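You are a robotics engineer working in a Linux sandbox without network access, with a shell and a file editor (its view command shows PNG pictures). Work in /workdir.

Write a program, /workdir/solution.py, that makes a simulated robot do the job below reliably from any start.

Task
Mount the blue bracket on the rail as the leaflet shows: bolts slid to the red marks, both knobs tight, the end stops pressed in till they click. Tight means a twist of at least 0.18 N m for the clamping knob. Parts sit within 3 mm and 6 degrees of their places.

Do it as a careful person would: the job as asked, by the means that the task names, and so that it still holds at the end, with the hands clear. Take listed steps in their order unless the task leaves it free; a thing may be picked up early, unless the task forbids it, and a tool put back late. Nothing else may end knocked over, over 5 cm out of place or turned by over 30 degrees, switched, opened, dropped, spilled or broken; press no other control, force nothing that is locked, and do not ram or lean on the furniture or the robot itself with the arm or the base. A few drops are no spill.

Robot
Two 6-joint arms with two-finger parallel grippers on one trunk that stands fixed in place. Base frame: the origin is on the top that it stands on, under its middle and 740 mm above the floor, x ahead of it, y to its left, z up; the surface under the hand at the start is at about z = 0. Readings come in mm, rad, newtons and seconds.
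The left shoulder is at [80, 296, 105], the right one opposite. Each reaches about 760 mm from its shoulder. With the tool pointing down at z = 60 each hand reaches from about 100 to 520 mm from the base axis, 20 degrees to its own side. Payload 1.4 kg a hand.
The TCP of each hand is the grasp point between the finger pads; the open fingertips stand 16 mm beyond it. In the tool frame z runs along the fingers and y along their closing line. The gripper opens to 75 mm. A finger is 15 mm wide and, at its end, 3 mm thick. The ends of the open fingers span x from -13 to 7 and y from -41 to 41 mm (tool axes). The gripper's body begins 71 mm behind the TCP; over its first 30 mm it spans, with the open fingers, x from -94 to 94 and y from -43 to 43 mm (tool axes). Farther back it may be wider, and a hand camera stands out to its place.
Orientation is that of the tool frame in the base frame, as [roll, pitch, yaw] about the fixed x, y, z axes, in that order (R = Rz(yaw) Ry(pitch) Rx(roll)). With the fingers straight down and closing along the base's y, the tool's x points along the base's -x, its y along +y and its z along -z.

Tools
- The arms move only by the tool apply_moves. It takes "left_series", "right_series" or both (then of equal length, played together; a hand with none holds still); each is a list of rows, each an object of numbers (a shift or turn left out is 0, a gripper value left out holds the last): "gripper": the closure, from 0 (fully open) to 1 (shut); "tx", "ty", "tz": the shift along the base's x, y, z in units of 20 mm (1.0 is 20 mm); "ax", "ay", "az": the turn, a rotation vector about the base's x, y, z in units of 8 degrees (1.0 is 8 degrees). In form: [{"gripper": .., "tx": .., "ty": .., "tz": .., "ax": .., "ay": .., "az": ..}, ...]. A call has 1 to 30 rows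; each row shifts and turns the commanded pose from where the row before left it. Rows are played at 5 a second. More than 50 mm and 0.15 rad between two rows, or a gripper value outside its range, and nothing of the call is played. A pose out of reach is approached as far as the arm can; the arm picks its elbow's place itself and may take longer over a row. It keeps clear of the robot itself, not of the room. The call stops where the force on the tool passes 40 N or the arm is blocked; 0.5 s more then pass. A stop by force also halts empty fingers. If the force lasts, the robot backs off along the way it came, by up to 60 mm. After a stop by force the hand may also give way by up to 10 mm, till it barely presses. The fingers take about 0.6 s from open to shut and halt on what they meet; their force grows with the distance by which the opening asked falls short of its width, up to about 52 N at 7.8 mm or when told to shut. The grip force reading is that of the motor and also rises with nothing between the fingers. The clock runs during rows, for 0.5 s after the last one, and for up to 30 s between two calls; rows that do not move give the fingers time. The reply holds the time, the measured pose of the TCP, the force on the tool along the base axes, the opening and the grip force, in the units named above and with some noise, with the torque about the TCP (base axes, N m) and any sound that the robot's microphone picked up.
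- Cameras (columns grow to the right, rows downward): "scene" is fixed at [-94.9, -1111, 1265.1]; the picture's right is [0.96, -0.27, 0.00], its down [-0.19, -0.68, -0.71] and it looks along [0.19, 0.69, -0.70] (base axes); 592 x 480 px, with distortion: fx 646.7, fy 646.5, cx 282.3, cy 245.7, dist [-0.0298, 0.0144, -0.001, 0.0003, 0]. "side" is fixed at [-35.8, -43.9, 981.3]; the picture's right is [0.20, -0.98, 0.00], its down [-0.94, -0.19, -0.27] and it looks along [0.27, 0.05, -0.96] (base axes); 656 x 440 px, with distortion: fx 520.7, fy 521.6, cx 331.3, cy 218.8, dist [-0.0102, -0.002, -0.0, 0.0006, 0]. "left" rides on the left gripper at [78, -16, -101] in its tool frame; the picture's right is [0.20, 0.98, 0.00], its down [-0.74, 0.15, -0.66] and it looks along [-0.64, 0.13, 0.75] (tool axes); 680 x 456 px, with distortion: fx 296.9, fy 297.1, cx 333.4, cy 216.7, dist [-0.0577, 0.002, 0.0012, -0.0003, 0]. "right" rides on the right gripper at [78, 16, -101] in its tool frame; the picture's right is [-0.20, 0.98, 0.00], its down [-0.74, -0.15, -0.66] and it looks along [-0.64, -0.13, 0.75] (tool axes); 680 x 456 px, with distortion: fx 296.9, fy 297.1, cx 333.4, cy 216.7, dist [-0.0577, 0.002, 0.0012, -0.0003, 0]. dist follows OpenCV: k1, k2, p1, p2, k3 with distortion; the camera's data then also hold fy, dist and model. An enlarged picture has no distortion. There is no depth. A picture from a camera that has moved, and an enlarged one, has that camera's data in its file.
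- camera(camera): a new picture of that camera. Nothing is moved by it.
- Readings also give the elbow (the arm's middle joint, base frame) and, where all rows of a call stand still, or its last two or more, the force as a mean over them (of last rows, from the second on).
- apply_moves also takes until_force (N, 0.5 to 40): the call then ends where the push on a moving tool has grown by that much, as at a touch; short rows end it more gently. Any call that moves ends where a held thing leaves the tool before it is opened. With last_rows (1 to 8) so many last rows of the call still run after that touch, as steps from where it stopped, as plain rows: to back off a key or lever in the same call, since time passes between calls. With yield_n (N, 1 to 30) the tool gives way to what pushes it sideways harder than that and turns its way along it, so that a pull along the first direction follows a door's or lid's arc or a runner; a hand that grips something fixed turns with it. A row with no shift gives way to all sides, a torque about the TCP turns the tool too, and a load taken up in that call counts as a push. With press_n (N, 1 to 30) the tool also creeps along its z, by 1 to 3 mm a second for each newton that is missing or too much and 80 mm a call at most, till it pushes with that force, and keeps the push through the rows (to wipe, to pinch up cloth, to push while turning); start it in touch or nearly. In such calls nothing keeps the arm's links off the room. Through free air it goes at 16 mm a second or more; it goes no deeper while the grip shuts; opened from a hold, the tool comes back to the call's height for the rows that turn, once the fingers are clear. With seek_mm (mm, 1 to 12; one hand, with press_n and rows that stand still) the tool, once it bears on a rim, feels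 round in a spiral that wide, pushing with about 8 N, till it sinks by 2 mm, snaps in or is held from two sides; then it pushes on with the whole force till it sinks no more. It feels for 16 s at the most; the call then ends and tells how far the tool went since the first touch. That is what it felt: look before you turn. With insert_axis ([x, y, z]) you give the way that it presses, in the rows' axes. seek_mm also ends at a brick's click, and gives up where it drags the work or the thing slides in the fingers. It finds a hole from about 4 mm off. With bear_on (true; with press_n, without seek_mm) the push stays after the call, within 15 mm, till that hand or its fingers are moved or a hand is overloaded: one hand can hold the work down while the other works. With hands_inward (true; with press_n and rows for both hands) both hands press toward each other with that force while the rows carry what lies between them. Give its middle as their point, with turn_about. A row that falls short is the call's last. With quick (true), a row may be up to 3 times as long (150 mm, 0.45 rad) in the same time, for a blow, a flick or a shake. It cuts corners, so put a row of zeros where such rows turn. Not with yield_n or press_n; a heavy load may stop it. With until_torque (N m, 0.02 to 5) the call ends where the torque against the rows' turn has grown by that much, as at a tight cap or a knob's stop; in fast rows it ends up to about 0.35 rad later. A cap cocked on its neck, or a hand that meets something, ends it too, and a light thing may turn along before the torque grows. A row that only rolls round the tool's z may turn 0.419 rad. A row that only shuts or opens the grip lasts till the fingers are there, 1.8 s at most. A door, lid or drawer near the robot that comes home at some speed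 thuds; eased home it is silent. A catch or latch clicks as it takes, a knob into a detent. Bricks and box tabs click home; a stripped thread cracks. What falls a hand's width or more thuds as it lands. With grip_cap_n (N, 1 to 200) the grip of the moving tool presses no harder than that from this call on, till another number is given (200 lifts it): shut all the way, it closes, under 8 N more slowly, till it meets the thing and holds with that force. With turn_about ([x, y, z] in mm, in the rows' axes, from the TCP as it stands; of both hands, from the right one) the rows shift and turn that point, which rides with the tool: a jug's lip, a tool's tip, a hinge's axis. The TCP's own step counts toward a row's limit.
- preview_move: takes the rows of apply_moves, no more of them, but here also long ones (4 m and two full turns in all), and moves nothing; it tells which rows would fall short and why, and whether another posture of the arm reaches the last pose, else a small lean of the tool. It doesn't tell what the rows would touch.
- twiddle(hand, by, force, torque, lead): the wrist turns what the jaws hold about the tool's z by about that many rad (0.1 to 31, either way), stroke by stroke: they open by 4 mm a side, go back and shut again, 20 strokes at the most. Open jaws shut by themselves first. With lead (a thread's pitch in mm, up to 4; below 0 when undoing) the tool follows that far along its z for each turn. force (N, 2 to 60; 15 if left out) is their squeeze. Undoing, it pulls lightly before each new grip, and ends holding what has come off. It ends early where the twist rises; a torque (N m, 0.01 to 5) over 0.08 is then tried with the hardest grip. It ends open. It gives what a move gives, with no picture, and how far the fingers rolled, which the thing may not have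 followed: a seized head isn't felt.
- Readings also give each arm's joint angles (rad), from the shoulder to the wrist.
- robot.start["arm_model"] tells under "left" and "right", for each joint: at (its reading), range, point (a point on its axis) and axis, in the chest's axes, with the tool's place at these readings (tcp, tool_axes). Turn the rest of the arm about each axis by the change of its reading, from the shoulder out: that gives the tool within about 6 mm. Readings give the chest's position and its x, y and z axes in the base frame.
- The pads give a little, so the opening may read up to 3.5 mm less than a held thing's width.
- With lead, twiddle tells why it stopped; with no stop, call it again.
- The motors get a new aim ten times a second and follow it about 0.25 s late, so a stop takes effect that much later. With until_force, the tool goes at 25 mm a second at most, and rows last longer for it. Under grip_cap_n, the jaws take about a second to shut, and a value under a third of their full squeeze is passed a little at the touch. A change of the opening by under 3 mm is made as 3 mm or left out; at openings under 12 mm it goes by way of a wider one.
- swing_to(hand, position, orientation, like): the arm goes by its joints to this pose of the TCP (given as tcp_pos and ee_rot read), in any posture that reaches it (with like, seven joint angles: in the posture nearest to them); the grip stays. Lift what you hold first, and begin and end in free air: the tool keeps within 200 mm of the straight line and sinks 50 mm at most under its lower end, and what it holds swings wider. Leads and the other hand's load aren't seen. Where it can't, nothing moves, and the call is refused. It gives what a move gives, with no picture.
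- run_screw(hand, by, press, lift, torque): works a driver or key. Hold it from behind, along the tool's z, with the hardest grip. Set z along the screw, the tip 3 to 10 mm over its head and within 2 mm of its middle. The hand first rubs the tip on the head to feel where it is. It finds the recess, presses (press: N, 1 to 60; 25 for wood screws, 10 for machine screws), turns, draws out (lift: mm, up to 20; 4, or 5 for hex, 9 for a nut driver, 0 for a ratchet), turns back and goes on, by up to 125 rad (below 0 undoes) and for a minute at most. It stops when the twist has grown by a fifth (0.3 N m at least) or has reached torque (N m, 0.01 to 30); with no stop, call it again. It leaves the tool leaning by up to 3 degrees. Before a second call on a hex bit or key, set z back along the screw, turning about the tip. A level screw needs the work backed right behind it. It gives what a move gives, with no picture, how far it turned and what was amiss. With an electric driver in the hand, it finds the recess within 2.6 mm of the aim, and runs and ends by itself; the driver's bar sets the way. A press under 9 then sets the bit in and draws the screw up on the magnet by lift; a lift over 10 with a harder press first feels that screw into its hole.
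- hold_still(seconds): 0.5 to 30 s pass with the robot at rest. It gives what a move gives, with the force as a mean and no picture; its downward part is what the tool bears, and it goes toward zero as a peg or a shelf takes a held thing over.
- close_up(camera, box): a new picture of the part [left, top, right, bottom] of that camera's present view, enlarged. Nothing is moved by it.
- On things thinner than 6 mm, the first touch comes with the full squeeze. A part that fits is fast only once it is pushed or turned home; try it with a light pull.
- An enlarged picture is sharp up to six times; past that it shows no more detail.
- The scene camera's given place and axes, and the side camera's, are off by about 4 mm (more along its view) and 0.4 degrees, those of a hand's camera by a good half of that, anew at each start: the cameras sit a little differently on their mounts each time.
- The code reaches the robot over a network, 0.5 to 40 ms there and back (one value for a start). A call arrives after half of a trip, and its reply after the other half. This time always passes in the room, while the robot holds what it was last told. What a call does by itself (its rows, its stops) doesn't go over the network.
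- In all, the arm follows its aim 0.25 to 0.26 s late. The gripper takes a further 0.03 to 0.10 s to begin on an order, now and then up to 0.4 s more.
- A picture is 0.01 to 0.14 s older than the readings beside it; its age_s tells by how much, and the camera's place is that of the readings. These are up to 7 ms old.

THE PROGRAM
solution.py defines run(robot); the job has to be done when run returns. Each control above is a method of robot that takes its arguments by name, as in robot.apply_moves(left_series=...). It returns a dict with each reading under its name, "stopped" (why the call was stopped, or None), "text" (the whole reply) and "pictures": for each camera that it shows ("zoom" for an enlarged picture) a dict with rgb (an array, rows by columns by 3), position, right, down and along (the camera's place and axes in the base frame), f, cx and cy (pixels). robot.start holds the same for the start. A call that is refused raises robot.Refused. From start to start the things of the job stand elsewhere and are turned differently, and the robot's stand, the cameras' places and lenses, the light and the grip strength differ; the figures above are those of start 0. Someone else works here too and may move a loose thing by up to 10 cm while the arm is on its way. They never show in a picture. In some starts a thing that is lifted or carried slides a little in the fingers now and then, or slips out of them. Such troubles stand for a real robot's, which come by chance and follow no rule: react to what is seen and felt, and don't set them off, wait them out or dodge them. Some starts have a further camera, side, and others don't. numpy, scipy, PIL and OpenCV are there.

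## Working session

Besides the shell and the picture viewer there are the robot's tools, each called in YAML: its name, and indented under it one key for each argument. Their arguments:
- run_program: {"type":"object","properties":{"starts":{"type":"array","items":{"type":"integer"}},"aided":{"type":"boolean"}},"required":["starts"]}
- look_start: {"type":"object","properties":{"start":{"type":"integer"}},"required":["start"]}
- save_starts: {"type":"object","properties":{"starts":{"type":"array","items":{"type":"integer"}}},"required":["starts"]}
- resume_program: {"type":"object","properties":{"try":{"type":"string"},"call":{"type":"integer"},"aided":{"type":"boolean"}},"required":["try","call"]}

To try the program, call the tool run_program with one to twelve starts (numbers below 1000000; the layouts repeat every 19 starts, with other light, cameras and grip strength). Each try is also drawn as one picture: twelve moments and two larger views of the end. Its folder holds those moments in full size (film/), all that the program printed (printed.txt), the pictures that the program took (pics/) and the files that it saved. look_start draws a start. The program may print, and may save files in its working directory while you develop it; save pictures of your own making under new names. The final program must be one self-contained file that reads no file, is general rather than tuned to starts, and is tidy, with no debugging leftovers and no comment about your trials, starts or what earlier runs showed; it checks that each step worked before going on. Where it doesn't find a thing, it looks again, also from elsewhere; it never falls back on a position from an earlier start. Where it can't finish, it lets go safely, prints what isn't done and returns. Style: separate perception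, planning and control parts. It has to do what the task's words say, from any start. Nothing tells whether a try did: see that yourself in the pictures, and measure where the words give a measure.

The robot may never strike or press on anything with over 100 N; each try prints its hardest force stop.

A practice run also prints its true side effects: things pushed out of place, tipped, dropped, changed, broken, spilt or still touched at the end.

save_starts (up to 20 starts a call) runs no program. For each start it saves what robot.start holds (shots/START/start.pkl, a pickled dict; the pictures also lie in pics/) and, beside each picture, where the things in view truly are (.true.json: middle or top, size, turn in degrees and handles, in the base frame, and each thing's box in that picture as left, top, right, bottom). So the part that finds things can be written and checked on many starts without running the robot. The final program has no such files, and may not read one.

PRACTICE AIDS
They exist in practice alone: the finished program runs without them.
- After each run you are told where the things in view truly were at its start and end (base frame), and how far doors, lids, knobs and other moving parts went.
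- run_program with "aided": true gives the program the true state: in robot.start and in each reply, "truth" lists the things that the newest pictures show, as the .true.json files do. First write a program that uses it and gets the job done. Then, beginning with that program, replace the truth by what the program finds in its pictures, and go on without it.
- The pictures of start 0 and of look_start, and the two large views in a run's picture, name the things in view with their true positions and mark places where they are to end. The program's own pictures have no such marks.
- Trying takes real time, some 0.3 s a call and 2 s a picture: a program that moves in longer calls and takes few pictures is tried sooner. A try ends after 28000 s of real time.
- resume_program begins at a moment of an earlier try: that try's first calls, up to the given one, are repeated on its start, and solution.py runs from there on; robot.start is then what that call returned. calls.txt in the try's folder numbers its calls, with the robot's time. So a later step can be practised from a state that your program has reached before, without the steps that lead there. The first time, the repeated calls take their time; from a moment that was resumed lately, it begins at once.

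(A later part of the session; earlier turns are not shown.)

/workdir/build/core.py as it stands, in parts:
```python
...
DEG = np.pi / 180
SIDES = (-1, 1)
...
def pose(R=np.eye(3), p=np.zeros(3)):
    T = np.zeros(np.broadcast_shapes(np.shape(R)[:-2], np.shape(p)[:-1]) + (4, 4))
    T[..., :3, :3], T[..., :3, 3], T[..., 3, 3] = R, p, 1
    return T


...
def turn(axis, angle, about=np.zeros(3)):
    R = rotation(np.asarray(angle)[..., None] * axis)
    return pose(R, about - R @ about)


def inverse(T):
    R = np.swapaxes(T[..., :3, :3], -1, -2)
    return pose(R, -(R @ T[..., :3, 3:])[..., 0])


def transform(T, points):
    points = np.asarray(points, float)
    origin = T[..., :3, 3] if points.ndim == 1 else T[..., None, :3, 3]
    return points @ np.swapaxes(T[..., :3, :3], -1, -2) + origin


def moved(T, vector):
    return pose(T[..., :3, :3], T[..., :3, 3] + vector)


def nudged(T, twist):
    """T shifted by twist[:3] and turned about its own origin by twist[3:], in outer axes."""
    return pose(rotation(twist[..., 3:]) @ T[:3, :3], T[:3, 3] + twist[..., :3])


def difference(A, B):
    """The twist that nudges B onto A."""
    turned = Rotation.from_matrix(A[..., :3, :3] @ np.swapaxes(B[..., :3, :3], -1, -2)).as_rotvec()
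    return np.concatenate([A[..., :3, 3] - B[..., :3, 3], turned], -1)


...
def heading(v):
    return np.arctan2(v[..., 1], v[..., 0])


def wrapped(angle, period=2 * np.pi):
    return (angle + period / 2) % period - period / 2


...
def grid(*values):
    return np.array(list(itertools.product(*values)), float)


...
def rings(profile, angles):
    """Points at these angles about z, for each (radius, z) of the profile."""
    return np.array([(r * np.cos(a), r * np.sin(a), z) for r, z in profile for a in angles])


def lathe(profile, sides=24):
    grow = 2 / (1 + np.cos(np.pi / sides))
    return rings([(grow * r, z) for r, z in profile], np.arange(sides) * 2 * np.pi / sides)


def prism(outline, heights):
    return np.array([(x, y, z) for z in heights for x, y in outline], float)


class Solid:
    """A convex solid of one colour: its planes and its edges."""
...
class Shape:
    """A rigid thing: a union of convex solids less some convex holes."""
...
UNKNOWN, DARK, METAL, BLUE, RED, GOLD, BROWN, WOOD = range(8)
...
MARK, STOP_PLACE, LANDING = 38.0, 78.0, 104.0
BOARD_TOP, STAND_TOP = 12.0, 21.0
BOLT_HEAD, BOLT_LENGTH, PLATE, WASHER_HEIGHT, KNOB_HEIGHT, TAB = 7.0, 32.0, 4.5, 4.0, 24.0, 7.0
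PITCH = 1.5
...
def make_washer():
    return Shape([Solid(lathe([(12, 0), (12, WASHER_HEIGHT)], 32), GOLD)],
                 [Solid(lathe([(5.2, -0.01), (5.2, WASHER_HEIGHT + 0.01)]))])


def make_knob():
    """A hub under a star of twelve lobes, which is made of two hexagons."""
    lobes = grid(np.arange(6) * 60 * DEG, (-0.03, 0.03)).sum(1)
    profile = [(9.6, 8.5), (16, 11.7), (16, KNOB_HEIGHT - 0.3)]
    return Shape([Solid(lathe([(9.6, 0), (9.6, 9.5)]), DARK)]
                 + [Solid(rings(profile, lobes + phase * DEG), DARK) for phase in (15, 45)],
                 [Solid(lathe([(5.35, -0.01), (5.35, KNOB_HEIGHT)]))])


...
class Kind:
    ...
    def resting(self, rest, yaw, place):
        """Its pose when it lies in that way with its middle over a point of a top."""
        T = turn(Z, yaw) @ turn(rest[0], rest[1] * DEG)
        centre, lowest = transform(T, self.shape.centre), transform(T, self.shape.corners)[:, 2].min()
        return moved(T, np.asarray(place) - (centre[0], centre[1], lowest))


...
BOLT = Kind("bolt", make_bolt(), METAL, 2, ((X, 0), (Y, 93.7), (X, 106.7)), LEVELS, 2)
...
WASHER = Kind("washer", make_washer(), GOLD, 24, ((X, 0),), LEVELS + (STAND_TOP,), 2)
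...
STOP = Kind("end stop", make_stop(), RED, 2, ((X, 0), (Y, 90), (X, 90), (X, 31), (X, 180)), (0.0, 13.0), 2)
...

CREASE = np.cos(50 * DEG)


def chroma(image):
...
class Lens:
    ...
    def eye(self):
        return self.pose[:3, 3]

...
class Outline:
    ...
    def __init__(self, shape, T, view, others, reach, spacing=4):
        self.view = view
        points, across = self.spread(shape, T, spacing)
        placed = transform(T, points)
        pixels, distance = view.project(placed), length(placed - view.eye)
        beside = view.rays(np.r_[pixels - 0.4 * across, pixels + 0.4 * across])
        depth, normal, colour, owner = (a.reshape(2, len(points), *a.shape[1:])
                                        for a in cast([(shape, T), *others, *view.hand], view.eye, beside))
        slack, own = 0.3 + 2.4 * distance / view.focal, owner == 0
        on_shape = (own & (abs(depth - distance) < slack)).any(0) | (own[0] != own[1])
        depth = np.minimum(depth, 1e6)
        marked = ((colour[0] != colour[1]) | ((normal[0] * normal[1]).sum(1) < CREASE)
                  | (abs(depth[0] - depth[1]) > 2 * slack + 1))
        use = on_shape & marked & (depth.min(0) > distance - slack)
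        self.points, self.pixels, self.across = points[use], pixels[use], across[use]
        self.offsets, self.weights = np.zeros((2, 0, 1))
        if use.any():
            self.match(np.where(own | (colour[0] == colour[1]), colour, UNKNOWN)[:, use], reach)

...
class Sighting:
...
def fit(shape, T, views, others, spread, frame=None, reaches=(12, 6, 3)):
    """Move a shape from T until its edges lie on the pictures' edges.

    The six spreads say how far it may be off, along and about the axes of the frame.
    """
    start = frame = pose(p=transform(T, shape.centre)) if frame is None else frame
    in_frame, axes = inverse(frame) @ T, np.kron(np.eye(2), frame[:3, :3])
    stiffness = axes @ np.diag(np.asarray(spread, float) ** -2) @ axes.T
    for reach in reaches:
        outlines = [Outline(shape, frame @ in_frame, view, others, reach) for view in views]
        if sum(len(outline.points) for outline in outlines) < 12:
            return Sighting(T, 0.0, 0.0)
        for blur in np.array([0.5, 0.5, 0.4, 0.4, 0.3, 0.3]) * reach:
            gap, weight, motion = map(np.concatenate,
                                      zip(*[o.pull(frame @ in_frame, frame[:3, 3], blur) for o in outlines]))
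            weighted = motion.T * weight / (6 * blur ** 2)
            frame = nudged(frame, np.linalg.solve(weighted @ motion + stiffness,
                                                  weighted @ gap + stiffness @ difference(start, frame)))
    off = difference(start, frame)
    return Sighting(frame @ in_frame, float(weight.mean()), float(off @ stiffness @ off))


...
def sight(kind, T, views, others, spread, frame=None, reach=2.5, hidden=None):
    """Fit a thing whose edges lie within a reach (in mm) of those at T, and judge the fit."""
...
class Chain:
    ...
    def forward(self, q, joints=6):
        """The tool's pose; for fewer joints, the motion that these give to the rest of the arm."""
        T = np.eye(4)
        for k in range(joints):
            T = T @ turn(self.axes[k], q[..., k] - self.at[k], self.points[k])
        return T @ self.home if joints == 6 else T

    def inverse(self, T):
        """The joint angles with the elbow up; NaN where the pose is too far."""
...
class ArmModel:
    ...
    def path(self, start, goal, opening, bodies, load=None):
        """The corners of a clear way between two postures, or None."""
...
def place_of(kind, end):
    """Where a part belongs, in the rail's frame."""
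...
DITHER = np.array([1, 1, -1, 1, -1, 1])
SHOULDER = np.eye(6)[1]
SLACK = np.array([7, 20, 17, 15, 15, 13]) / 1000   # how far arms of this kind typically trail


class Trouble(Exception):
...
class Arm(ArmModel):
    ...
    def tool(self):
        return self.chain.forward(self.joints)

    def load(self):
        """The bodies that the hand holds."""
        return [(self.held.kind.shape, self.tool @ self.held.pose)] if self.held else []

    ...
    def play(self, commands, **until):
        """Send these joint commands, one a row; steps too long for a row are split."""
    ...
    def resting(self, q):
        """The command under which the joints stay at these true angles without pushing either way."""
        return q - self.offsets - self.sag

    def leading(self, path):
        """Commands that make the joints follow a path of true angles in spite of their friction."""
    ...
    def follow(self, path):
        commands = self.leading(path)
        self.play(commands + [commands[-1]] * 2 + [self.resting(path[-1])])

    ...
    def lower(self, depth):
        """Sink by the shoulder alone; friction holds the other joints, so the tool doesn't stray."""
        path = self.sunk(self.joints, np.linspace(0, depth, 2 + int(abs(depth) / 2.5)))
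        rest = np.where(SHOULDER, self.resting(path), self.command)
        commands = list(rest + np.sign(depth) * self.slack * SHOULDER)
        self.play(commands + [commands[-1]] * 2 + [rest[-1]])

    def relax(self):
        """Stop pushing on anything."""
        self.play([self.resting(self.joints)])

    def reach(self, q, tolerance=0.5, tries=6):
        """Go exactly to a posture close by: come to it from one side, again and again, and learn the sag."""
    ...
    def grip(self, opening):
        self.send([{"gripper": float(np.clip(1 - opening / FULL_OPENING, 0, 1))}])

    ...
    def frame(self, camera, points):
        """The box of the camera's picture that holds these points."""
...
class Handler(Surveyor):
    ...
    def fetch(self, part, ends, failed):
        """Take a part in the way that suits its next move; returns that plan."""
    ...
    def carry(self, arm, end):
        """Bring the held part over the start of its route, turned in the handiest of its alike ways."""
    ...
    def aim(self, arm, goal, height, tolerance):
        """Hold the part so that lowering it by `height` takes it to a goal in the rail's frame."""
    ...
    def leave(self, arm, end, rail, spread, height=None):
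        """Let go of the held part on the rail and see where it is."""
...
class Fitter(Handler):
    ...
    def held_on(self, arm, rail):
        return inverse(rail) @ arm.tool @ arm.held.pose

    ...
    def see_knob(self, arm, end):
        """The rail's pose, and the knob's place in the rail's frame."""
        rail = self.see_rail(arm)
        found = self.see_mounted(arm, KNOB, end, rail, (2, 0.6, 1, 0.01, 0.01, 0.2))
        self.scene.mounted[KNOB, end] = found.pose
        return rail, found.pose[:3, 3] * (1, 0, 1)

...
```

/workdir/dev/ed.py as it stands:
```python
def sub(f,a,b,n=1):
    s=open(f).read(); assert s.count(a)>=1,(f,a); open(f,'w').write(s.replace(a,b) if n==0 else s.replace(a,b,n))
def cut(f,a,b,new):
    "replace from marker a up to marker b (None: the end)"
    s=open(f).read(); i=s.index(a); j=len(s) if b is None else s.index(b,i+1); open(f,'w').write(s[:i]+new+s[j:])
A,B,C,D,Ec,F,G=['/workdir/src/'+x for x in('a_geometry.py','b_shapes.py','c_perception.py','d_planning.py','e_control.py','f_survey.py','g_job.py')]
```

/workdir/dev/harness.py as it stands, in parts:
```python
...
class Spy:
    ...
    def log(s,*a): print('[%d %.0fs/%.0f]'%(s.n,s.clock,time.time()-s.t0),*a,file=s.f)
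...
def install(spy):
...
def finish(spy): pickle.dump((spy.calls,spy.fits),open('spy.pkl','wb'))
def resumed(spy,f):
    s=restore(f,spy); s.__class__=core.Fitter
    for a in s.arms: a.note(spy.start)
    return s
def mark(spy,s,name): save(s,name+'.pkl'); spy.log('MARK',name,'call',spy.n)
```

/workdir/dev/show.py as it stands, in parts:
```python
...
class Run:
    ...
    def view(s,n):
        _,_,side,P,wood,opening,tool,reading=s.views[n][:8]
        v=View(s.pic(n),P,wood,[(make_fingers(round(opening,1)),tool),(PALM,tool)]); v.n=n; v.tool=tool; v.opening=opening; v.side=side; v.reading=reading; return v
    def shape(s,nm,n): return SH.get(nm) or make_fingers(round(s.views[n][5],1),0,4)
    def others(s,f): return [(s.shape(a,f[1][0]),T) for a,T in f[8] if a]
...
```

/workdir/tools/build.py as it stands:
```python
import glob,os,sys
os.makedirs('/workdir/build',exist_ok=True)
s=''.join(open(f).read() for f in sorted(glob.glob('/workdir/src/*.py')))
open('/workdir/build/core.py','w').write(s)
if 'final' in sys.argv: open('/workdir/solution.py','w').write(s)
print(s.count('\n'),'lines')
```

View /workdir/tmp/a.png

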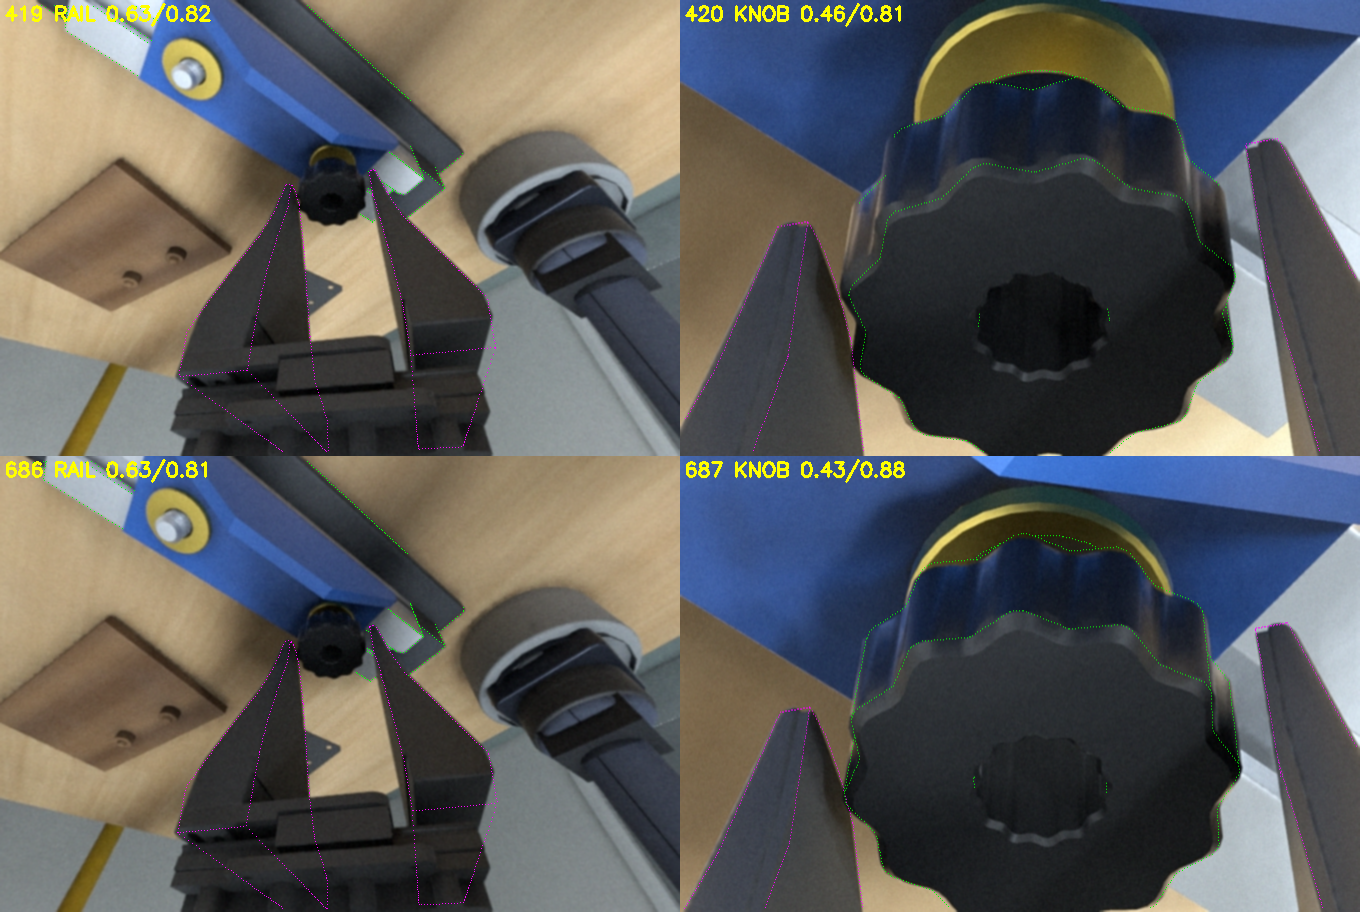

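```bash
cd /workdir && cat > solution.py <<'EOF'
import sys; sys.path.insert(0,'/workdir/dev')
from harness import *
from core import *
def run(robot):
    spy=Spy(robot,689); install(spy); log=spy.log
    try:
        s=resumed(spy,'/workdir/runs/023_start0/seated.pkl'); arm=s.active; end=1
        rail,held,angles=s.tmp
        H=inverse(rail)@arm.tool@held; a0=heading(H[:3,0]); total=0
        def at(a): return rail@pose(p=H[:3,3]*(1,0,1))@turn(Z,a)@inverse(held)
        for stroke in range(6):
            for a in np.arange(a0-0.07,angles[-1],-0.07):
                arm.play(arm.leading(arm.chain.inverse(at(np.array([a]))))[-1:]*2)
                now=inverse(rail)@arm.tool@held; got=wrapped(a0-heading(now[:3,0]))
                log('cmd %.0f got %.0f'%((total+a0-a)*1000,1000*(total+got)),now[:3,3],np.round(arm.wrench[3:],2).tolist(),(arm.command-arm.resting(arm.joints))*1000,arm.opening)
                if arm.wrench[5]>1.6 or a0-a-got>0.5: return
            total+=got; a0=angles[0]
            arm.relax(); arm.grip(38); arm.follow(arm.chain.inverse(at(np.linspace(angles[-1],a0,13)))); arm.reach(arm.chain.inverse(at(a0)),1,3)
            rail,knob=s.see_knob(arm,end); arm.grip(0)
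    except Exception: spy.log(traceback.format_exc())
    finally: finish(spy)
EOF
cat > tmp/t.py <<'EOF'
import sys; sys.path.insert(0,'/workdir/dev')
from show import *
np.set_printoptions(precision=2)
r=Run('023_start0')
def mk(R,z0,z1,b,hole=5.35):
    lobes = grid(np.arange(6) * 60 * DEG, (-b, b)).sum(1)
    profile = [(9.6, 8.5), (R, z0), (R, z1)]
    return Kind('k',Shape([Solid(lathe([(9.6, 0), (9.6, 9.5)]), DARK)]+[Solid(rings(profile, lobes + phase * DEG), DARK) for phase in (15, 45)],[Solid(lathe([(hole, -0.01), (hole, 24.1)]))]),DARK,12)
F={f[1][0]:f for f in r.fits if f[0]=='fit'}
ns=[409,413,420,675,687]; V={n:r.view(n) for n in ns}
for par in [(16,11.7,23.7,.03),(16.2,11.7,23.7,.03),(16.2,12,23.5,.03),(16.2,12.3,23.5,.03),(16.2,12,23.5,.05),(16.2,12,23.5,.015),(16.3,12,23.5,.03),(16.2,12.5,23.2,.03)]:
    k=mk(*par); out=[]
    for n in ns:
        f=F[n]; rail=F[n-1][4]
        g=sight(k,f[4],[V[n]],r.others(f),(3,3,3,.02,.02,.1),reach=1.5)
        out.append('%s %.2f'%((inverse(rail)@g.pose)[:3,3],g.support))
    print(par,*out)
EOF
python tmp/t.py
```

```text
(16, 11.7, 23.7, 0.03) [38.78 -0.37 71.25] 0.41 [37.71 -0.05 71.39] 0.48 [37.78 -0.27 70.84] 0.46 [40.12  0.54 64.59] 0.43 [40.47  0.61 64.71] 0.43
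(16.2, 11.7, 23.7, 0.03) [38.1  -0.42 70.08] 0.41 [38.11 -0.37 70.4 ] 0.49 [38.11 -0.52 70.21] 0.47 [40.5   0.02 63.51] 0.45 [40.92 -0.   63.54] 0.44
(16.2, 12, 23.5, 0.03) [38.58 -0.43 70.83] 0.44 [37.84 -0.   71.13] 0.52 [37.82 -0.01 71.  ] 0.51 [40.41  0.13 63.79] 0.48 [40.74  0.24 63.96] 0.48
(16.2, 12.3, 23.5, 0.03) [38.8  -0.4  71.12] 0.45 [37.68  0.22 71.44] 0.53 [37.64  0.19 71.28] 0.52 [40.24  0.3  63.96] 0.49 [40.57  0.45 64.13] 0.49
(16.2, 12, 23.5, 0.05) [38.15 -0.47 70.07] 0.44 [38.15 -0.4  70.21] 0.52 [38.05 -0.35 70.35] 0.52 [40.64 -0.14 63.16] 0.49 [40.94 -0.01 63.35] 0.48
(16.2, 12, 23.5, 0.015) [39.02 -0.39 71.56] 0.44 [37.6   0.32 71.87] 0.52 [37.62  0.27 71.55] 0.50 [40.16  0.4  64.36] 0.48 [40.48  0.48 64.5 ] 0.47
(16.3, 12, 23.5, 0.03) [38.24 -0.42 70.25] 0.45 [38.07 -0.32 70.42] 0.53 [37.98 -0.26 70.52] 0.51 [40.6  -0.14 63.23] 0.50 [40.92 -0.05 63.4 ] 0.48
(16.2, 12.5, 23.2, 0.03) [39.3  -0.4  71.99] 0.46 [37.35  0.64 72.3 ] 0.55 [37.3   0.56 72.  ] 0.53 [40.01  0.6  64.54] 0.49 [40.29  0.79 64.72] 0.49
```

resume_program:
  try: "023_start0"
  call: 689

```text
start 0: the program ran to its end; ended at 1190 s after 72 calls; force stops 0; side effects: rail knob0 is still touched; picture: runs/024_start0/film.png
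truly, at the start (base frame, mm): slotted rail middle [198.0, 47.0, 27.0], turned 179.0 degrees; angle bracket middle [297.0, -205.0, 35.0], turned -90.0 degrees; short slot bolt middle [326.0, 322.0, 28.0], turned 74.0 degrees; gold washer middle [226.0, 305.0, 23.0], turned -111.0 degrees; short slot bolt middle [286.0, 302.0, 28.0], turned -78.0 degrees; gold washer middle [201.0, 239.0, 23.0], turned -111.0 degrees; clamping knob middle [209.0, -149.0, 24.0], turned -54.0 degrees; end stop middle [237.0, -315.0, 24.0], turned -90.0 degrees; clamping knob middle [236.0, -262.0, 24.0], turned 109.0 degrees; end stop middle [297.0, -315.0, 24.0], turned -90.0 degrees; rail leaflet middle [540.0, 120.0, 133.0], turned -74.0 degrees; bracket board middle [265.0, -240.0, 10.0], turned -90.0 degrees; short bolt board middle [250.0, 285.0, 12.0], turned -111.0 degrees
truly, at the end (base frame, mm): slotted rail middle [198.0, 47.0, 27.0], turned 179.0 degrees; angle bracket middle [198.0, 41.0, 77.0], turned 179.0 degrees; gold washer middle [157.0, 47.0, 61.0], turned -147.0 degrees; short slot bolt middle [237.0, 46.0, 58.0], turned 179.0 degrees; gold washer middle [237.0, 46.0, 61.0], turned -94.0 degrees; clamping knob middle [156.0, 47.0, 75.0], turned 71.0 degrees; end stop middle [237.0, -315.0, 24.0], turned -90.0 degrees; clamping knob middle [236.0, -262.0, 24.0], turned 109.0 degrees; end stop middle [297.0, -315.0, 24.0], turned -90.0 degrees; short bolt board middle [250.0, 285.0, 12.0], turned -111.0 degrees; bracket board middle [265.0, -240.0, 10.0], turned -90.0 degrees; rail leaflet middle [540.0, 120.0, 133.0], turned -74.0 degrees
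```

```bash
cd /workdir && cat $(ls -d runs/* | tail -1)/dev.log | cut -c1-200 | grep -v "sight\|locate\|held\|reach\|MARK open\|width" > tmp/l.txt; wc -l tmp/l.txt; awk 'NR%3==0 || /!|mounted/' tmp/l.txt | head -50; tail -8 tmp/l.txt
```

```text
66 tmp/l.txt
[692 1115s/8] cmd 210 got 179 [40.9 -0.4 63.5] [-0.08, -0.07, 0.09] [-14.3 -19.4   2.9 -21.7 -20.8  37.7] 30.2
[695 1118s/15] cmd 420 got 386 [40.8 -0.2 63.3] [0.0, -0.03, 0.09] [-16.  -19.2  18.9 -20.7 -24.1  39.4] 30.2
[698 1120s/23] cmd 630 got 600 [40.9 -0.2 63.3] [0.0, 0.0, 0.09] [-15.7 -24.8  27.1 -26.7 -23.2  35.1] 30.2
[701 1123s/29] cmd 840 got 806 [40.8 -0.1 63.5] [-0.21, 0.06, 0.1] [-14.5 -19.6  21.1 -21.1 -20.7  40.8] 30.2
[704 1126s/37] cmd 1050 got 1021 [40.9 -0.5 63.3] [0.01, 0.08, 0.1] [-14.1 -23.7  26.5 -23.5 -19.6  35.5] 30.2
[707 1129s/45] cmd 1260 got 1222 [40.8 -0.6 63.3] [0.04, -0.01, 0.16] [-14.1 -32.6  39.6 -33.4 -17.9  44.9] 30.2
[716 1144s/66] mounted knob 1 [   3.5    0.3    1.6  -21.2  -18.2 1108. ]
[718 1146s/70] cmd 1362 got 1347 [40.3  1.5 63.2] [0.12, -0.04, 0.15] [ -8.2  20.5 -24.7  16.8 -16.8  28.1] 30.2
[721 1149s/78] cmd 1572 got 1543 [40.8  0.8 63.1] [-0.28, 0.2, 0.29] [-10.6  15.4 -17.8 -22.5 -15.8  39.8] 30.1
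[724 1152s/85] cmd 1782 got 1733 [40.5  0.6 63. ] [-0.1, 0.13, 0.42] [-13.3  16.4 -20.  -20.7  -3.   57.3] 30.1
[727 1154s/93] cmd 1992 got 1922 [41.   0.4 63.5] [-0.07, 0.03, 0.65] [-14.4 -15.9 -18.7 -22.  -13.4  76.6] 30.1
[730 1157s/100] cmd 2202 got 2109 [41.1  0.5 63.4] [-0.03, -0.03, 0.85] [-18.  -16.1  -1.2 -21.4 -14.5  96.4] 30.2
[733 1160s/108] cmd 2412 got 2331 [40.5 -0.  63.4] [-0.09, 0.07, 0.71] [-17.  -18.9   2.2 -20.2  -2.7  84.9] 30.7
[736 1163s/115] cmd 2622 got 2595 [40.4 -0.1 63.4] [-0.03, -0.07, 0.2] [ -9.7 -19.4  20.6  14.7 -13.9  38.6] 30.2
[739 1166s/122] cmd 2832 got 2733 [39.4 -2.5 63.2] [-0.02, -0.08, 0.88] [-16.1 -27.4  33.5 -17.  -12.6 104.3] 30.1
[745 1174s/134] mounted knob 1 [   3.6    0.3    1.7  -23.7  -19.8 1308.7]
[748 1177s/140] cmd 2873 got 2812 [39.5  0.  62.7] [0.0, 0.11, 0.62] [ -9.2  18.1 -23.1  -0.4  14.1  72.2] 30.8
[751 1180s/147] cmd 3083 got 3046 [40.5 -0.5 62.7] [-0.07, 0.15, 0.31] [-12.4  21.  -27.2  24.4  11.   45.5] 30.1
[754 1183s/155] cmd 3293 got 3189 [41.7 -2.5 62.8] [0.0, -0.01, 0.9] [-20.3  18.2 -21.8  19.9 -13.1 104.8] 30.1
[757 1186s/162] cmd 3503 got 3464 [39.9 -6.4 63.2] [-0.1, -0.01, 0.26] [-12.2  -0.9   3.8  34.4  17.9  46.9] 30.0
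[760 1188s/169] cmd 3713 got 3643 [38.9 -9.1 63. ] [-0.11, 0.07, 0.58] [-15.9   2.1  16.2  48.7   2.1  74.4] 29.6
    arm.play(arm.leading(arm.chain.inverse(at(np.array([a]))))[-1:]*2)
    return self.send(rows, **until)

  File "solution.py", line 13, in run
    arm.play(arm.leading(arm.chain.inverse(at(np.array([a]))))[-1:]*2)
    ~~~~~~~~^^^^^^^^^^^^^^^^^^^^^^^^^^^^^^^^^^^^^^^^^^^^^^^^^^^^^^^^^^
  File "/workdir/build/core.py", line 1172, in play
    return self.send(rows, **until)
           ~~~~~~~~~^^^^^^^^^^^^^^^
  File "/workdir/build/core.py", line 1160, in send
```

```bash
cd /workdir
cat > tmp/t.py <<'EOF'
import sys; sys.path.insert(0,'/workdir/dev')
from show import *
np.set_printoptions(precision=2)
r=Run('021_start0')
F={f[1][0]:f for f in r.fits if f[0]=='fit'}
def mk(R,h,hole,b):
    return Kind('k',Shape([Solid(lathe([(R-b,0),(R, b), (R, h-b),(R-b,h)] if b else [(R,0),(R,h)], 32), GOLD)],[Solid(lathe([(hole, -0.01), (hole, h + 0.01)]))]),GOLD,24)
ns=[293,335,261,296,286,328]; V={n:r.view(n) for n in ns}
for par in [(12,4,5.2,0),(12.1,4,5.2,0),(12.1,3.6,5.3,0),(12.1,3.6,5.5,0),(12.1,3.2,5.3,0),(12.2,3.6,5.3,0),(12.1,4,5.3,.4)]:
    k=mk(*par); out=[]
    for n in ns:
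        f=F[n]; ref=F[n-1][4] if n in(293,335) else np.eye(4) if n in (261,296) else V[n].tool
        g=sight(k,f[4],[V[n]],r.others(f),(3,3,3,.02,.02,.1),reach=1.5)
        out.append('%s %.2f'%(transform(inverse(ref)@g.pose,k.shape.centre),g.support))
    print(par,*out)
def mkb(P,top=46,back=31.6,front=-20):
    wall = [(s * x, y, z) for s in SIDES for x, z in ((58, 0), (58, 8), (18, top)) for y in (26.5, back)]
    corner = rings([(3.7, 0)], np.linspace(0, np.pi / 2, 4))[:, :2] + (5.3, 2.2)
    hole = np.vstack([corner * signs for signs in grid(SIDES, SIDES)])
    return Kind('b',Shape([Solid(grid((-58, 58), (front, back), (0, P)), BLUE), Solid(wall, BLUE)],[Solid(prism(hole + (s * MARK, 0), (-0.01, P + 0.01))) for s in SIDES]),BLUE)
ns=[256,214,223,249]; V={n:r.view(n) for n in ns}
for par in [(4.5,),(5,),(4,),(5,46,31.5,-20.5),(5,45.6,31.5,-20)]:
    k=mkb(*par); out=[]
    for n in ns:
        f=F[n]; ref=F[n-1][4] if n in(256,) else np.eye(4) if n in (214,) else V[n].tool
        g=sight(k,f[4],[V[n]],r.others(f),(3,3,3,.02,.02,.1),reach=1.5)
        out.append('%s %.2f'%((inverse(ref)@g.pose)[:3,3],g.support))
    print(par,*out)
EOF
python tmp/t.py; python dev/show.py 021_start0 tmp/a.png 256 273 286 335
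```

```text
(12, 4, 5.2, 0) [-38.67   0.38  63.17] 0.50 [38.35 -1.19 61.78] 0.55 [200.67 238.05  25.39] 0.58 [226.63 305.98  25.8 ] 0.61 [-2.17  0.15 14.65] 0.51 [-2.45  0.07 13.82] 0.51
(12.1, 4, 5.2, 0) [-38.88   0.04  62.28] 0.49 [38.01 -1.39 60.87] 0.54 [201.01 238.36  24.53] 0.58 [226.8  305.6   24.84] 0.60 [-2.6   0.24 15.28] 0.51 [-2.93  0.16 14.48] 0.51
(12.1, 3.6, 5.3, 0) [-39.14  -0.44  61.57] 0.52 [37.53 -1.62 60.1 ] 0.58 [200.82 238.21  25.09] 0.62 [226.68 305.82  25.48] 0.65 [-2.26  0.17 14.66] 0.55 [-2.5   0.09 13.8 ] 0.54
(12.1, 3.6, 5.5, 0) [-39.18  -0.53  61.37] 0.53 [37.49 -1.63 60.04] 0.58 [200.88 238.24  24.97] 0.60 [226.75 305.78  25.32] 0.61 [-2.27  0.17 14.71] 0.53 [-2.55  0.1  13.87] 0.53
(12.1, 3.2, 5.3, 0) [-39.24  -0.64  61.37] 0.54 [37.4  -1.69 60.04] 0.62 [200.55 237.98  25.86] 0.65 [226.56 306.09  26.23] 0.67 [-1.79  0.08 13.9 ] 0.56 [-1.98  0.   13.01] 0.55
(12.2, 3.6, 5.3, 0) [-39.37  -0.78  60.66] 0.51 [37.65 -1.58 60.15] 0.63 [201.22 238.58  24.1 ] 0.62 [226.86 305.39  24.44] 0.65 [-2.78  0.25 15.38] 0.56 [-3.02  0.18 14.53] 0.54
(12.1, 4, 5.3, 0.4) [-39.64  -1.2   60.37] 0.59 [38.31 -1.21 61.84] 0.72 [200.65 238.07  25.53] 0.63 [226.63 305.95  25.89] 0.67 [-1.95  0.1  14.16] 0.54 [-2.13  0.02 13.24] 0.58
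(4.5,) [-0.23 -0.4  54.1 ] 0.57 [ 292.7  -208.28   14.89] 0.56 [ -3.91 -29.35  36.55] 0.60 [ -3.41 -28.97  35.85] 0.49
(5,) [-0.23 -0.38 53.7 ] 0.56 [ 292.71 -208.28   14.45] 0.57 [ -3.97 -29.37  37.02] 0.60 [ -3.45 -28.96  36.29] 0.49
(4,) [-0.22 -0.4  54.54] 0.56 [ 292.68 -208.28   15.31] 0.56 [ -3.83 -29.34  36.06] 0.58 [ -3.33 -28.97  35.38] 0.49
(5, 46, 31.5, -20.5) [-0.14 -0.07 53.34] 0.55 [ 292.96 -208.37   14.02] 0.55 [ -4.12 -29.23  37.61] 0.56 [ -3.65 -28.78  36.9 ] 0.48
(5, 45.6, 31.5, -20) [-0.26 -0.34 53.81] 0.56 [ 292.74 -208.27   14.55] 0.57 [ -3.96 -29.4   37.1 ] 0.59 [ -3.41 -28.93  36.23] 0.48
[256, 273, 286, 335]
```

View /workdir/tmp/a.png

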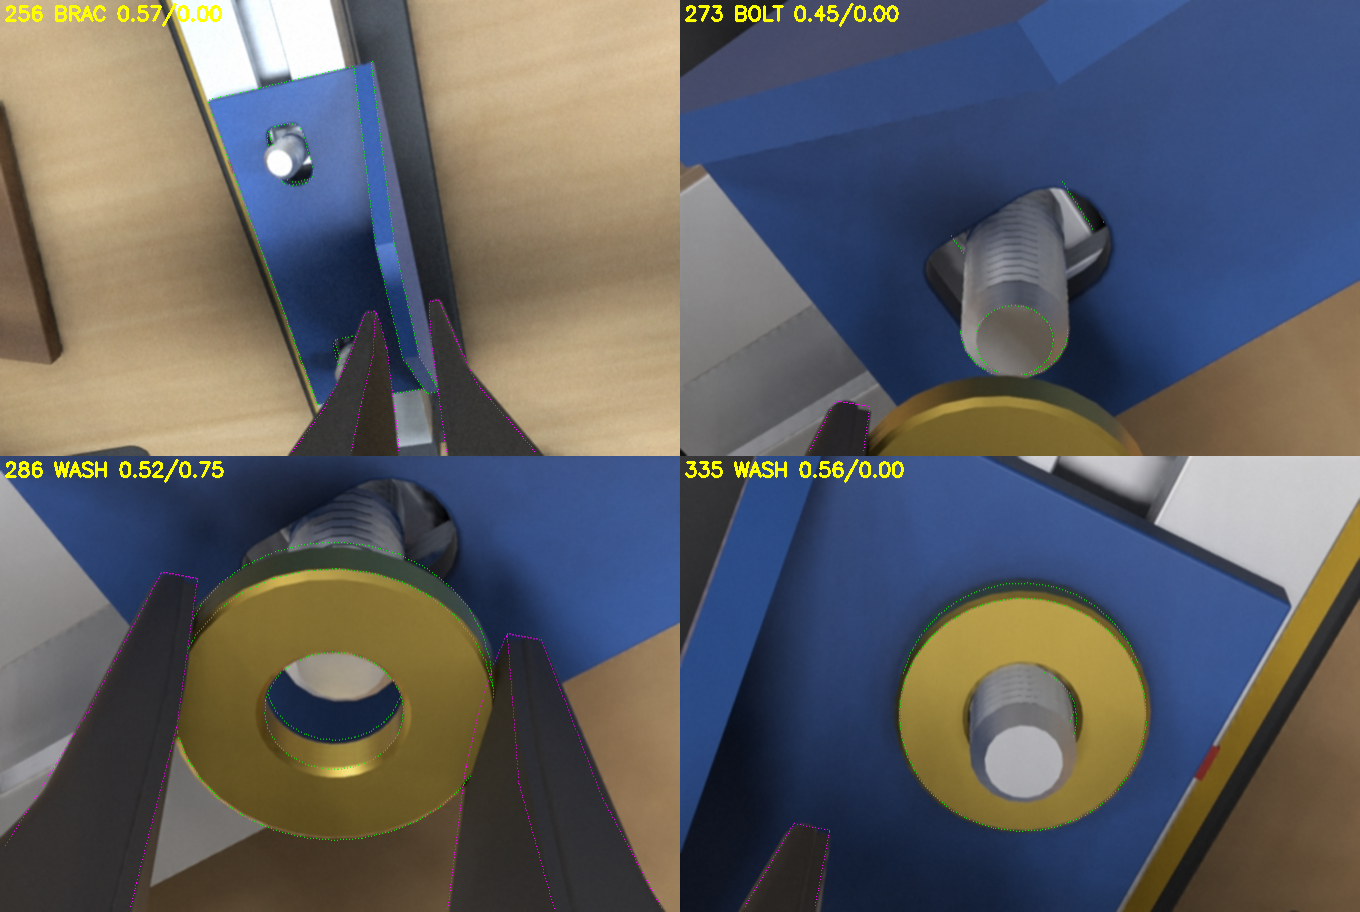

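```bash
cd /workdir && cat > tmp/e.py <<'EOF'
import sys; sys.path.insert(0,'/workdir/dev')
from ed import *
sub(B,"7.0, 32.0, 4.5, 4.0, 24.0, 7.0","7.0, 32.0, 4.8, 4.0, 24.0, 7.0")
sub(B,"[(9.6, 8.5), (16, 11.7), (16, KNOB_HEIGHT - 0.3)]","[(9.6, 8.5), (16.3, 12.1), (16.3, KNOB_HEIGHT - 0.5)]")
sub(B,"[Solid(lathe([(12, 0), (12, WASHER_HEIGHT)], 32), GOLD)]","[Solid(lathe([(11.7, 0), (12.1, 0.4), (12.1, 3.6), (11.7, WASHER_HEIGHT)], 32), GOLD)]")
sub(B,"[(5.2, -0.01), (5.2, WASHER_HEIGHT + 0.01)]","[(5.3, -0.01), (5.3, WASHER_HEIGHT + 0.01)]")
sub(C,"        use = on_shape & marked & (depth.min(0) > distance - slack)\n","        use = on_shape & marked & (np.minimum(depth.max(0), (depth + 2.5 * own).min(0)) > distance - slack)\n")
sub(C,'''    The six spreads say how far it may be off, along and about the axes of the frame.
''','''    The six spreads say how far it may be off, along and about the axes of the frame. Its distance
    from the camera is judged by its size, which is trusted only as far as the shape is exact.
''')
sub(C,"    stiffness = axes @ np.diag(np.asarray(spread, float) ** -2) @ axes.T\n",'''    doubt = np.r_[transform(T, shape.centre) - views[0].eye, 0, 0, 0] * SHAPE_ERROR / shape.radius
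    stiffness = np.linalg.inv(axes @ np.diag(np.square(spread)) @ axes.T + np.outer(doubt, doubt))
''')
sub(C,"    return Sighting(frame @ in_frame, float(weight.mean()), float(off @ stiffness @ off))","""    frame = nudged(frame, doubt * (doubt @ stiffness @ off))
    return Sighting(frame @ in_frame, float(weight.mean()), float(off @ stiffness @ off))""")
sub(C,"CREASE = np.cos(50 * DEG)\n","CREASE = np.cos(50 * DEG)\nSHAPE_ERROR = 0.12\n")
sub(Ec,"SHOULDER = np.eye(6)[1]\n","SHOULDER = np.eye(6)[1]\nWRIST = np.arange(6) >= 3\nSTIFFNESS = np.where(WRIST, 12500.0, 80000.0)       # of the joints, in N mm per rad\n")
sub(Ec,"    def relax(self):",'''    def press(self, point, forces):
        """Push a point of the tool straight down with one force after another, keeping the wrist straight."""
        start, trim = self.joints, np.zeros(6)
        levers = transform(self.chain.forward(start) - self.chain.forward(start + 0.001 * np.eye(6)), point)[:, 2] / 0.001
        for force in forces:
            command = self.resting(start) + force * levers / STIFFNESS + np.clip(levers / 30, -1, 1) * self.slack + trim
            self.play(np.linspace(self.command, command, 3)[1:])
            trim -= 0.8 * WRIST * (self.joints - start)
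            log("press", force, (self.joints - start) * 1000, trim * 1000, self.wrench[:3], np.round(self.wrench[3:], 2).tolist())
            yield

    def relax(self):''')
open(G,'a').write('''
    def mount_stop(self, arm, end):
        place = place_of(STOP, end)
        rail = self.aim(arm, moved(place, (TAB - 2) * Z), 6, 0.6)
        arm.lower(13)
        log("lowered", self.held_on(arm, rail)[:3, 3])
        mark(arm.robot, self, "stop_in")
        for _ in arm.press(arm.held.pose[:3, 3], np.arange(3, 37, 3)):
            log("   ", difference(self.held_on(arm, rail), place) * np.repeat([1, 1000], 3))
        arm.play(np.linspace(arm.command, arm.resting(arm.joints), 6))
        self.leave(arm, end, rail, (2, 0.5, 2, 0.02, 0.02, 0.03))
''')
EOF
python tmp/e.py && python tools/build.py && cat > tmp/t.py <<'EOF'
import sys; sys.path.insert(0,'/workdir/dev')
from show import *
np.set_printoptions(precision=2)
r=Run('021_start0')
F={f[1][0]:f for f in r.fits if f[0]=='fit'}
for n,k,sp in((273,BOLT,(2,.4,.2,.005,.005,.02)),(310,BOLT,(2,.4,.2,.005,.005,.02)),(293,WASHER,(2,1,.3,.02,.02,.01)),(335,WASHER,(2,1,.3,.02,.02,.01))):
    f=F[n]; rail=F[n-1][4]; T=rail@place_of(k,1 if n>300 else -1)
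    g=sight(k,T,[r.view(n)],r.others(f),sp,pose(rail[:3,:3],T[:3,3]),3)
    print(n,(inverse(rail)@g.pose)[:3,3],g.support,g.strain)
EOF
python tmp/t.py; cat > solution.py <<'EOF'
import sys; sys.path.insert(0,'/workdir/dev')
from harness import *
from core import *
import core; core.mark=mark
def run(robot):
    spy=Spy(robot,335); install(spy); log=spy.log
    try:
        s=resumed(spy,'/workdir/runs/021_start0/washer0.pkl')
        for a in s.arms: a.empty_sag=np.zeros(6)
        ends=[-1,1]
        for part in [p for p in s.scene.loose if p.kind is STOP]:
            t=s.fetch(part,ends,[]); s.carry(t.arm,t.end); s.mount_stop(t.arm,t.end); ends.remove(t.end); mark(spy,s,'stop%d'%len(ends))
    except Exception: spy.log(traceback.format_exc())
    finally: finish(spy)
EOF
```

```text
1784 lines
273 [-39.07  -0.79  41.49] 0.5019631798673523 5.058832714103245
310 [38.33 -0.5  41.43] 0.5743160949731774 1.8852008164952885
293 [-39.5   -0.98  58.84] 0.5876479444636925 2.8305430225101014
335 [37.68 -1.51 58.81] 0.6642652427114409 2.812454822606465
```

resume_program:
  try: "021_start0"
  call: 335

```text
start 0: the program ran to its end; ended at 661 s after 35 calls; force stops 0; side effects: rail stop0 is still touched; picture: runs/025_start0/film.png
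truly, at the start (base frame, mm): slotted rail middle [198.0, 47.0, 27.0], turned 179.0 degrees; angle bracket middle [297.0, -205.0, 35.0], turned -90.0 degrees; short slot bolt middle [326.0, 322.0, 28.0], turned 74.0 degrees; gold washer middle [226.0, 305.0, 23.0], turned -111.0 degrees; short slot bolt middle [286.0, 302.0, 28.0], turned -78.0 degrees; gold washer middle [201.0, 239.0, 23.0], turned -111.0 degrees; clamping knob middle [209.0, -149.0, 24.0], turned -54.0 degrees; end stop middle [237.0, -315.0, 24.0], turned -90.0 degrees; clamping knob middle [236.0, -262.0, 24.0], turned 109.0 degrees; end stop middle [297.0, -315.0, 24.0], turned -90.0 degrees; rail leaflet middle [540.0, 120.0, 133.0], turned -74.0 degrees; bracket board middle [265.0, -240.0, 10.0], turned -90.0 degrees; short bolt board middle [250.0, 285.0, 12.0], turned -111.0 degrees
truly, at the end (base frame, mm): slotted rail middle [198.0, 47.0, 27.0], turned 179.0 degrees; angle bracket middle [198.0, 42.0, 77.0], turned 179.0 degrees; short slot bolt middle [160.0, 48.0, 58.0], turned -1.0 degrees; gold washer middle [160.0, 48.0, 61.0], turned -142.0 degrees; short slot bolt middle [237.0, 47.0, 58.0], turned 179.0 degrees; gold washer middle [237.0, 46.0, 61.0], turned -94.0 degrees; clamping knob middle [209.0, -149.0, 24.0], turned -54.0 degrees; end stop middle [120.0, 48.0, 58.0], turned 179.0 degrees; clamping knob middle [236.0, -262.0, 24.0], turned 109.0 degrees; end stop middle [297.0, -315.0, 24.0], turned -90.0 degrees; short bolt board middle [250.0, 285.0, 12.0], turned -111.0 degrees; bracket board middle [265.0, -240.0, 10.0], turned -90.0 degrees; rail leaflet middle [540.0, 120.0, 133.0], turned -74.0 degrees
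```

```bash
cd /workdir && cat $(ls -d runs/* | tail -1)/dev.log | cut -c1-200 | grep -v "sight RAIL\|locate\|held\|reach\|MARK open" | cut -d']' -f2-
```

```text
 plan end stop right 3.4 end 1 lean 0 [ 237.5 -317.9   79.7] None
     sight STOP pic 339 sup 0.69 col 0.98 strain 0.3 score 1.08 [ 238.  -319.4   28. ] tilt 0.5 0.0s
     settled STOP pic 339 sup 0.67 col 0.95 strain 4.5 score 1.03 [ 237.6 -320.5   25.9] tilt 0.2 0.0s
 plan end stop right 1.8 end 1 lean 0 [ 237.6 -319.5   80.9] None
 at grasp [-0.3 -0.5  0.6 -2.5  4.9 -3.9]
 width 31.1 32.0
     sight STOP pic 347 sup 0.79 col 0.99 strain 2.3 score 1.17 [ 238.2 -320.1   67.7] tilt 0.2 0.0s
     sight STOP pic 352 sup 0.78 col 0.98 strain 0.7 score 1.17 [121.8  48.1  99.8] tilt 0.3 0.0s
 aim [ -1.1  -0.1 -29.9   8.2  -6.   -0.9]
     sight STOP pic 356 sup 0.79 col 0.99 strain 0.0 score 1.18 [120.8  47.8  70. ] tilt 0.6 0.0s
 aim [-0.4  0.6 -0.2  2.6  3.8 -2.7]
     sight STOP pic 361 sup 0.78 col 0.98 strain 0.0 score 1.18 [120.4  48.9  69.2] tilt 0.7 0.0s
 aim [-0.1 -0.4  0.6  0.2 -3.7 -1. ]
 lowered [78.9  0.  53.4]
 MARK stop_in call 363
 press 3 [ 1.1 -0.7  2.7 -0.8 -1.8 -1.1] [0.  0.  0.  0.6 1.4 0.9] [-1.2  0.3  6.4] [-0.05, 0.05, 0.0]
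     [ 1.6  0.5 -1.1 17.8 -9.9  4.6]
 press 6 [-0.   2.2  0.7  2.3 -1.4 -0.1] [ 0.   0.   0.  -1.3  2.5  0.9] [-0.4  0.6 10.3] [0.02, -0.01, -0.02]
     [ 1.2  0.9 -1.6 21.8 -9.8  2.5]
 press 9 [ 0.6  2.   2.5  0.6 -1.3 -1.4] [ 0.   0.   0.  -1.8  3.6  2.1] [ 0.1 -0.7 13.2] [0.01, 0.02, 0.01]
     [ 1.4  0.9 -2.  21.8 -9.7  4.5]
   ! apply_moves None heard: snap
 press 12 [ 0.9  3.2  6.5 -4.7  0.5  1. ] [0.  0.  0.  2.  3.2 1.2] [ 0.   1.7 16.6] [0.42, -0.2, 0.04]
     [ 1.2  0.9 -3.3 21.8 -7.9  2.4]
 press 15 [ 0.7  4.9  4.9 -1.8  0.7  2.8] [ 0.   0.   0.   3.5  2.6 -1. ] [-0.6  0.4 17.7] [0.14, 0.0, -0.03]
     [ 1.1  1.4 -3.4 24.8 -7.9  0.3]
 press 18 [ 1.6  4.5  5.8 -2.3  0.8  1.7] [ 0.   0.   0.   5.3  1.9 -2.4] [-0.1  1.4 19.1] [0.2, 0.08, -0.02]
     [ 1.4  1.4 -3.5 24.8 -7.8  2.3]
 Traceback (most recent call last):
  File "solution.py", line 12, in run
); s.carry(t.arm,t.end); s.mount_stop(t.arm,t.end); ends.remove(t.end); mark(spy,s,'stop%d'%len(ends))
                                                   ~~~~~~~~~~~~^^^^^^^^^^^^^
  File "/workdir/build/core.py", line 1781, in mount_stop
             ~~~~~~~~~^^^^^^^^^^^^^^^^^^^^^^^^^^^^^^^^^^^^^^^^^^^
  File "/workdir/build/core.py", line 1222, in press
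)
    ~~~~~~~~~^^^^^^^^^^^^^^^^^^^^^^^^^^^^^^^^^^^^^^^^^^^
  File "/workdir/build/core.py", line 1178, in play
    return self.send(rows, **until)
           ~~~~~~~~~^^^^^^^^^^^^^^^
  File "/workdir/build/core.py", line 1166, in send
```

```bash
cd /workdir && tail -3 runs/025_start0/dev.log | cut -c1-300; python - <<'EOF'
import pickle
c,f=pickle.load(open('/workdir/runs/025_start0/spy.pkl','rb'))
for n,name,k,r in c[-4:]: print(n,r['stopped'],[l for l in r['text'].split('\n') if not l.startswith(('left','chest'))],list(r.keys())[-4:])
EOF
```

```text
    raise Trouble(f"the {self.side} arm stopped: {reply['stopped'] or 'out of reach'}")
core.Trouble: the right arm stopped: out of reach

367 None ['clock: 658.9', 'right_tcp_pos: [135.7, 36.0, 70.2]', 'right_ee_rot: [3.061, -0.009, 0.033]', 'right_wrist_force: [0.0, 1.7, 16.6]', 'right_ft_torque: [0.42, -0.2, 0.04]', 'right_width: 31.0', 'right_grip_force: 51.3', 'right_joint angles: [1.485, 0.335, 0.0, 1.655, 1.23, 1.588, -1.689]', 'right_elbow: [69.1, -194.1, 353.9]', "right joints allow a turn about the tool's z of: [3.84, -0.349]", 'heard: snap'] ["right joints allow a turn about the tool's z of", 'chest position', 'chest axes', 'heard']
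368 None ['clock: 659.8', 'right_tcp_pos: [135.8, 35.6, 70.1]', 'right_ee_rot: [3.058, -0.009, 0.031]', 'right_wrist_force: [-0.6, 0.4, 17.7]', 'right_ft_torque: [0.14, 0.0, -0.03]', 'right_width: 31.0', 'right_grip_force: 51.2', 'right_joint angles: [1.485, 0.337, 0.0, 1.655, 1.232, 1.59, -1.688]', 'right_elbow: [69.1, -193.0, 354.0]', "right joints allow a turn about the tool's z of: [0.0, -0.349]"] ['right_elbow', "right joints allow a turn about the tool's z of", 'chest position', 'chest axes']
369 None ['clock: 660.7', 'right_tcp_pos: [135.5, 35.6, 70.0]', 'right_ee_rot: [3.058, -0.009, 0.033]', 'right_wrist_force: [-0.1, 1.4, 19.1]', 'right_ft_torque: [0.2, 0.08, -0.02]', 'right_width: 31.0', 'right_grip_force: 51.7', 'right_joint angles: [1.485, 0.337, 0.0, 1.655, 1.232, 1.59, -1.688]', 'right_elbow: [69.1, -193.0, 354.0]', "right joints allow a turn about the tool's z of: [0.0, -0.175]"] ['right_elbow', "right joints allow a turn about the tool's z of", 'chest position', 'chest axes']
370 None ['clock: 661.5', 'right_tcp_pos: [135.4, 35.6, 70.0]', 'right_ee_rot: [3.058, -0.009, 0.033]', 'right_wrist_force: [0.6, 1.0, 19.3]', 'right_ft_torque: [0.13, 0.06, -0.03]', 'right_width: 31.0', 'right_grip_force: 51.5', 'right_joint angles: [1.487, 0.337, 0.0, 1.655, 1.232, 1.59, -1.688]', 'right_elbow: [69.1, -193.0, 354.0]', "right hand out of reach, approached as far as the arm can: row 1 (row 1: the arm would meet the robot's body; short by 4.0 mm and 0.017 rad)", "right joints allow a turn about the tool's z of: [0.0, -0.175]"] ['right hand out of reach, approached as far as the arm can', "right joints allow a turn about the tool's z of", 'chest position', 'chest axes']
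```

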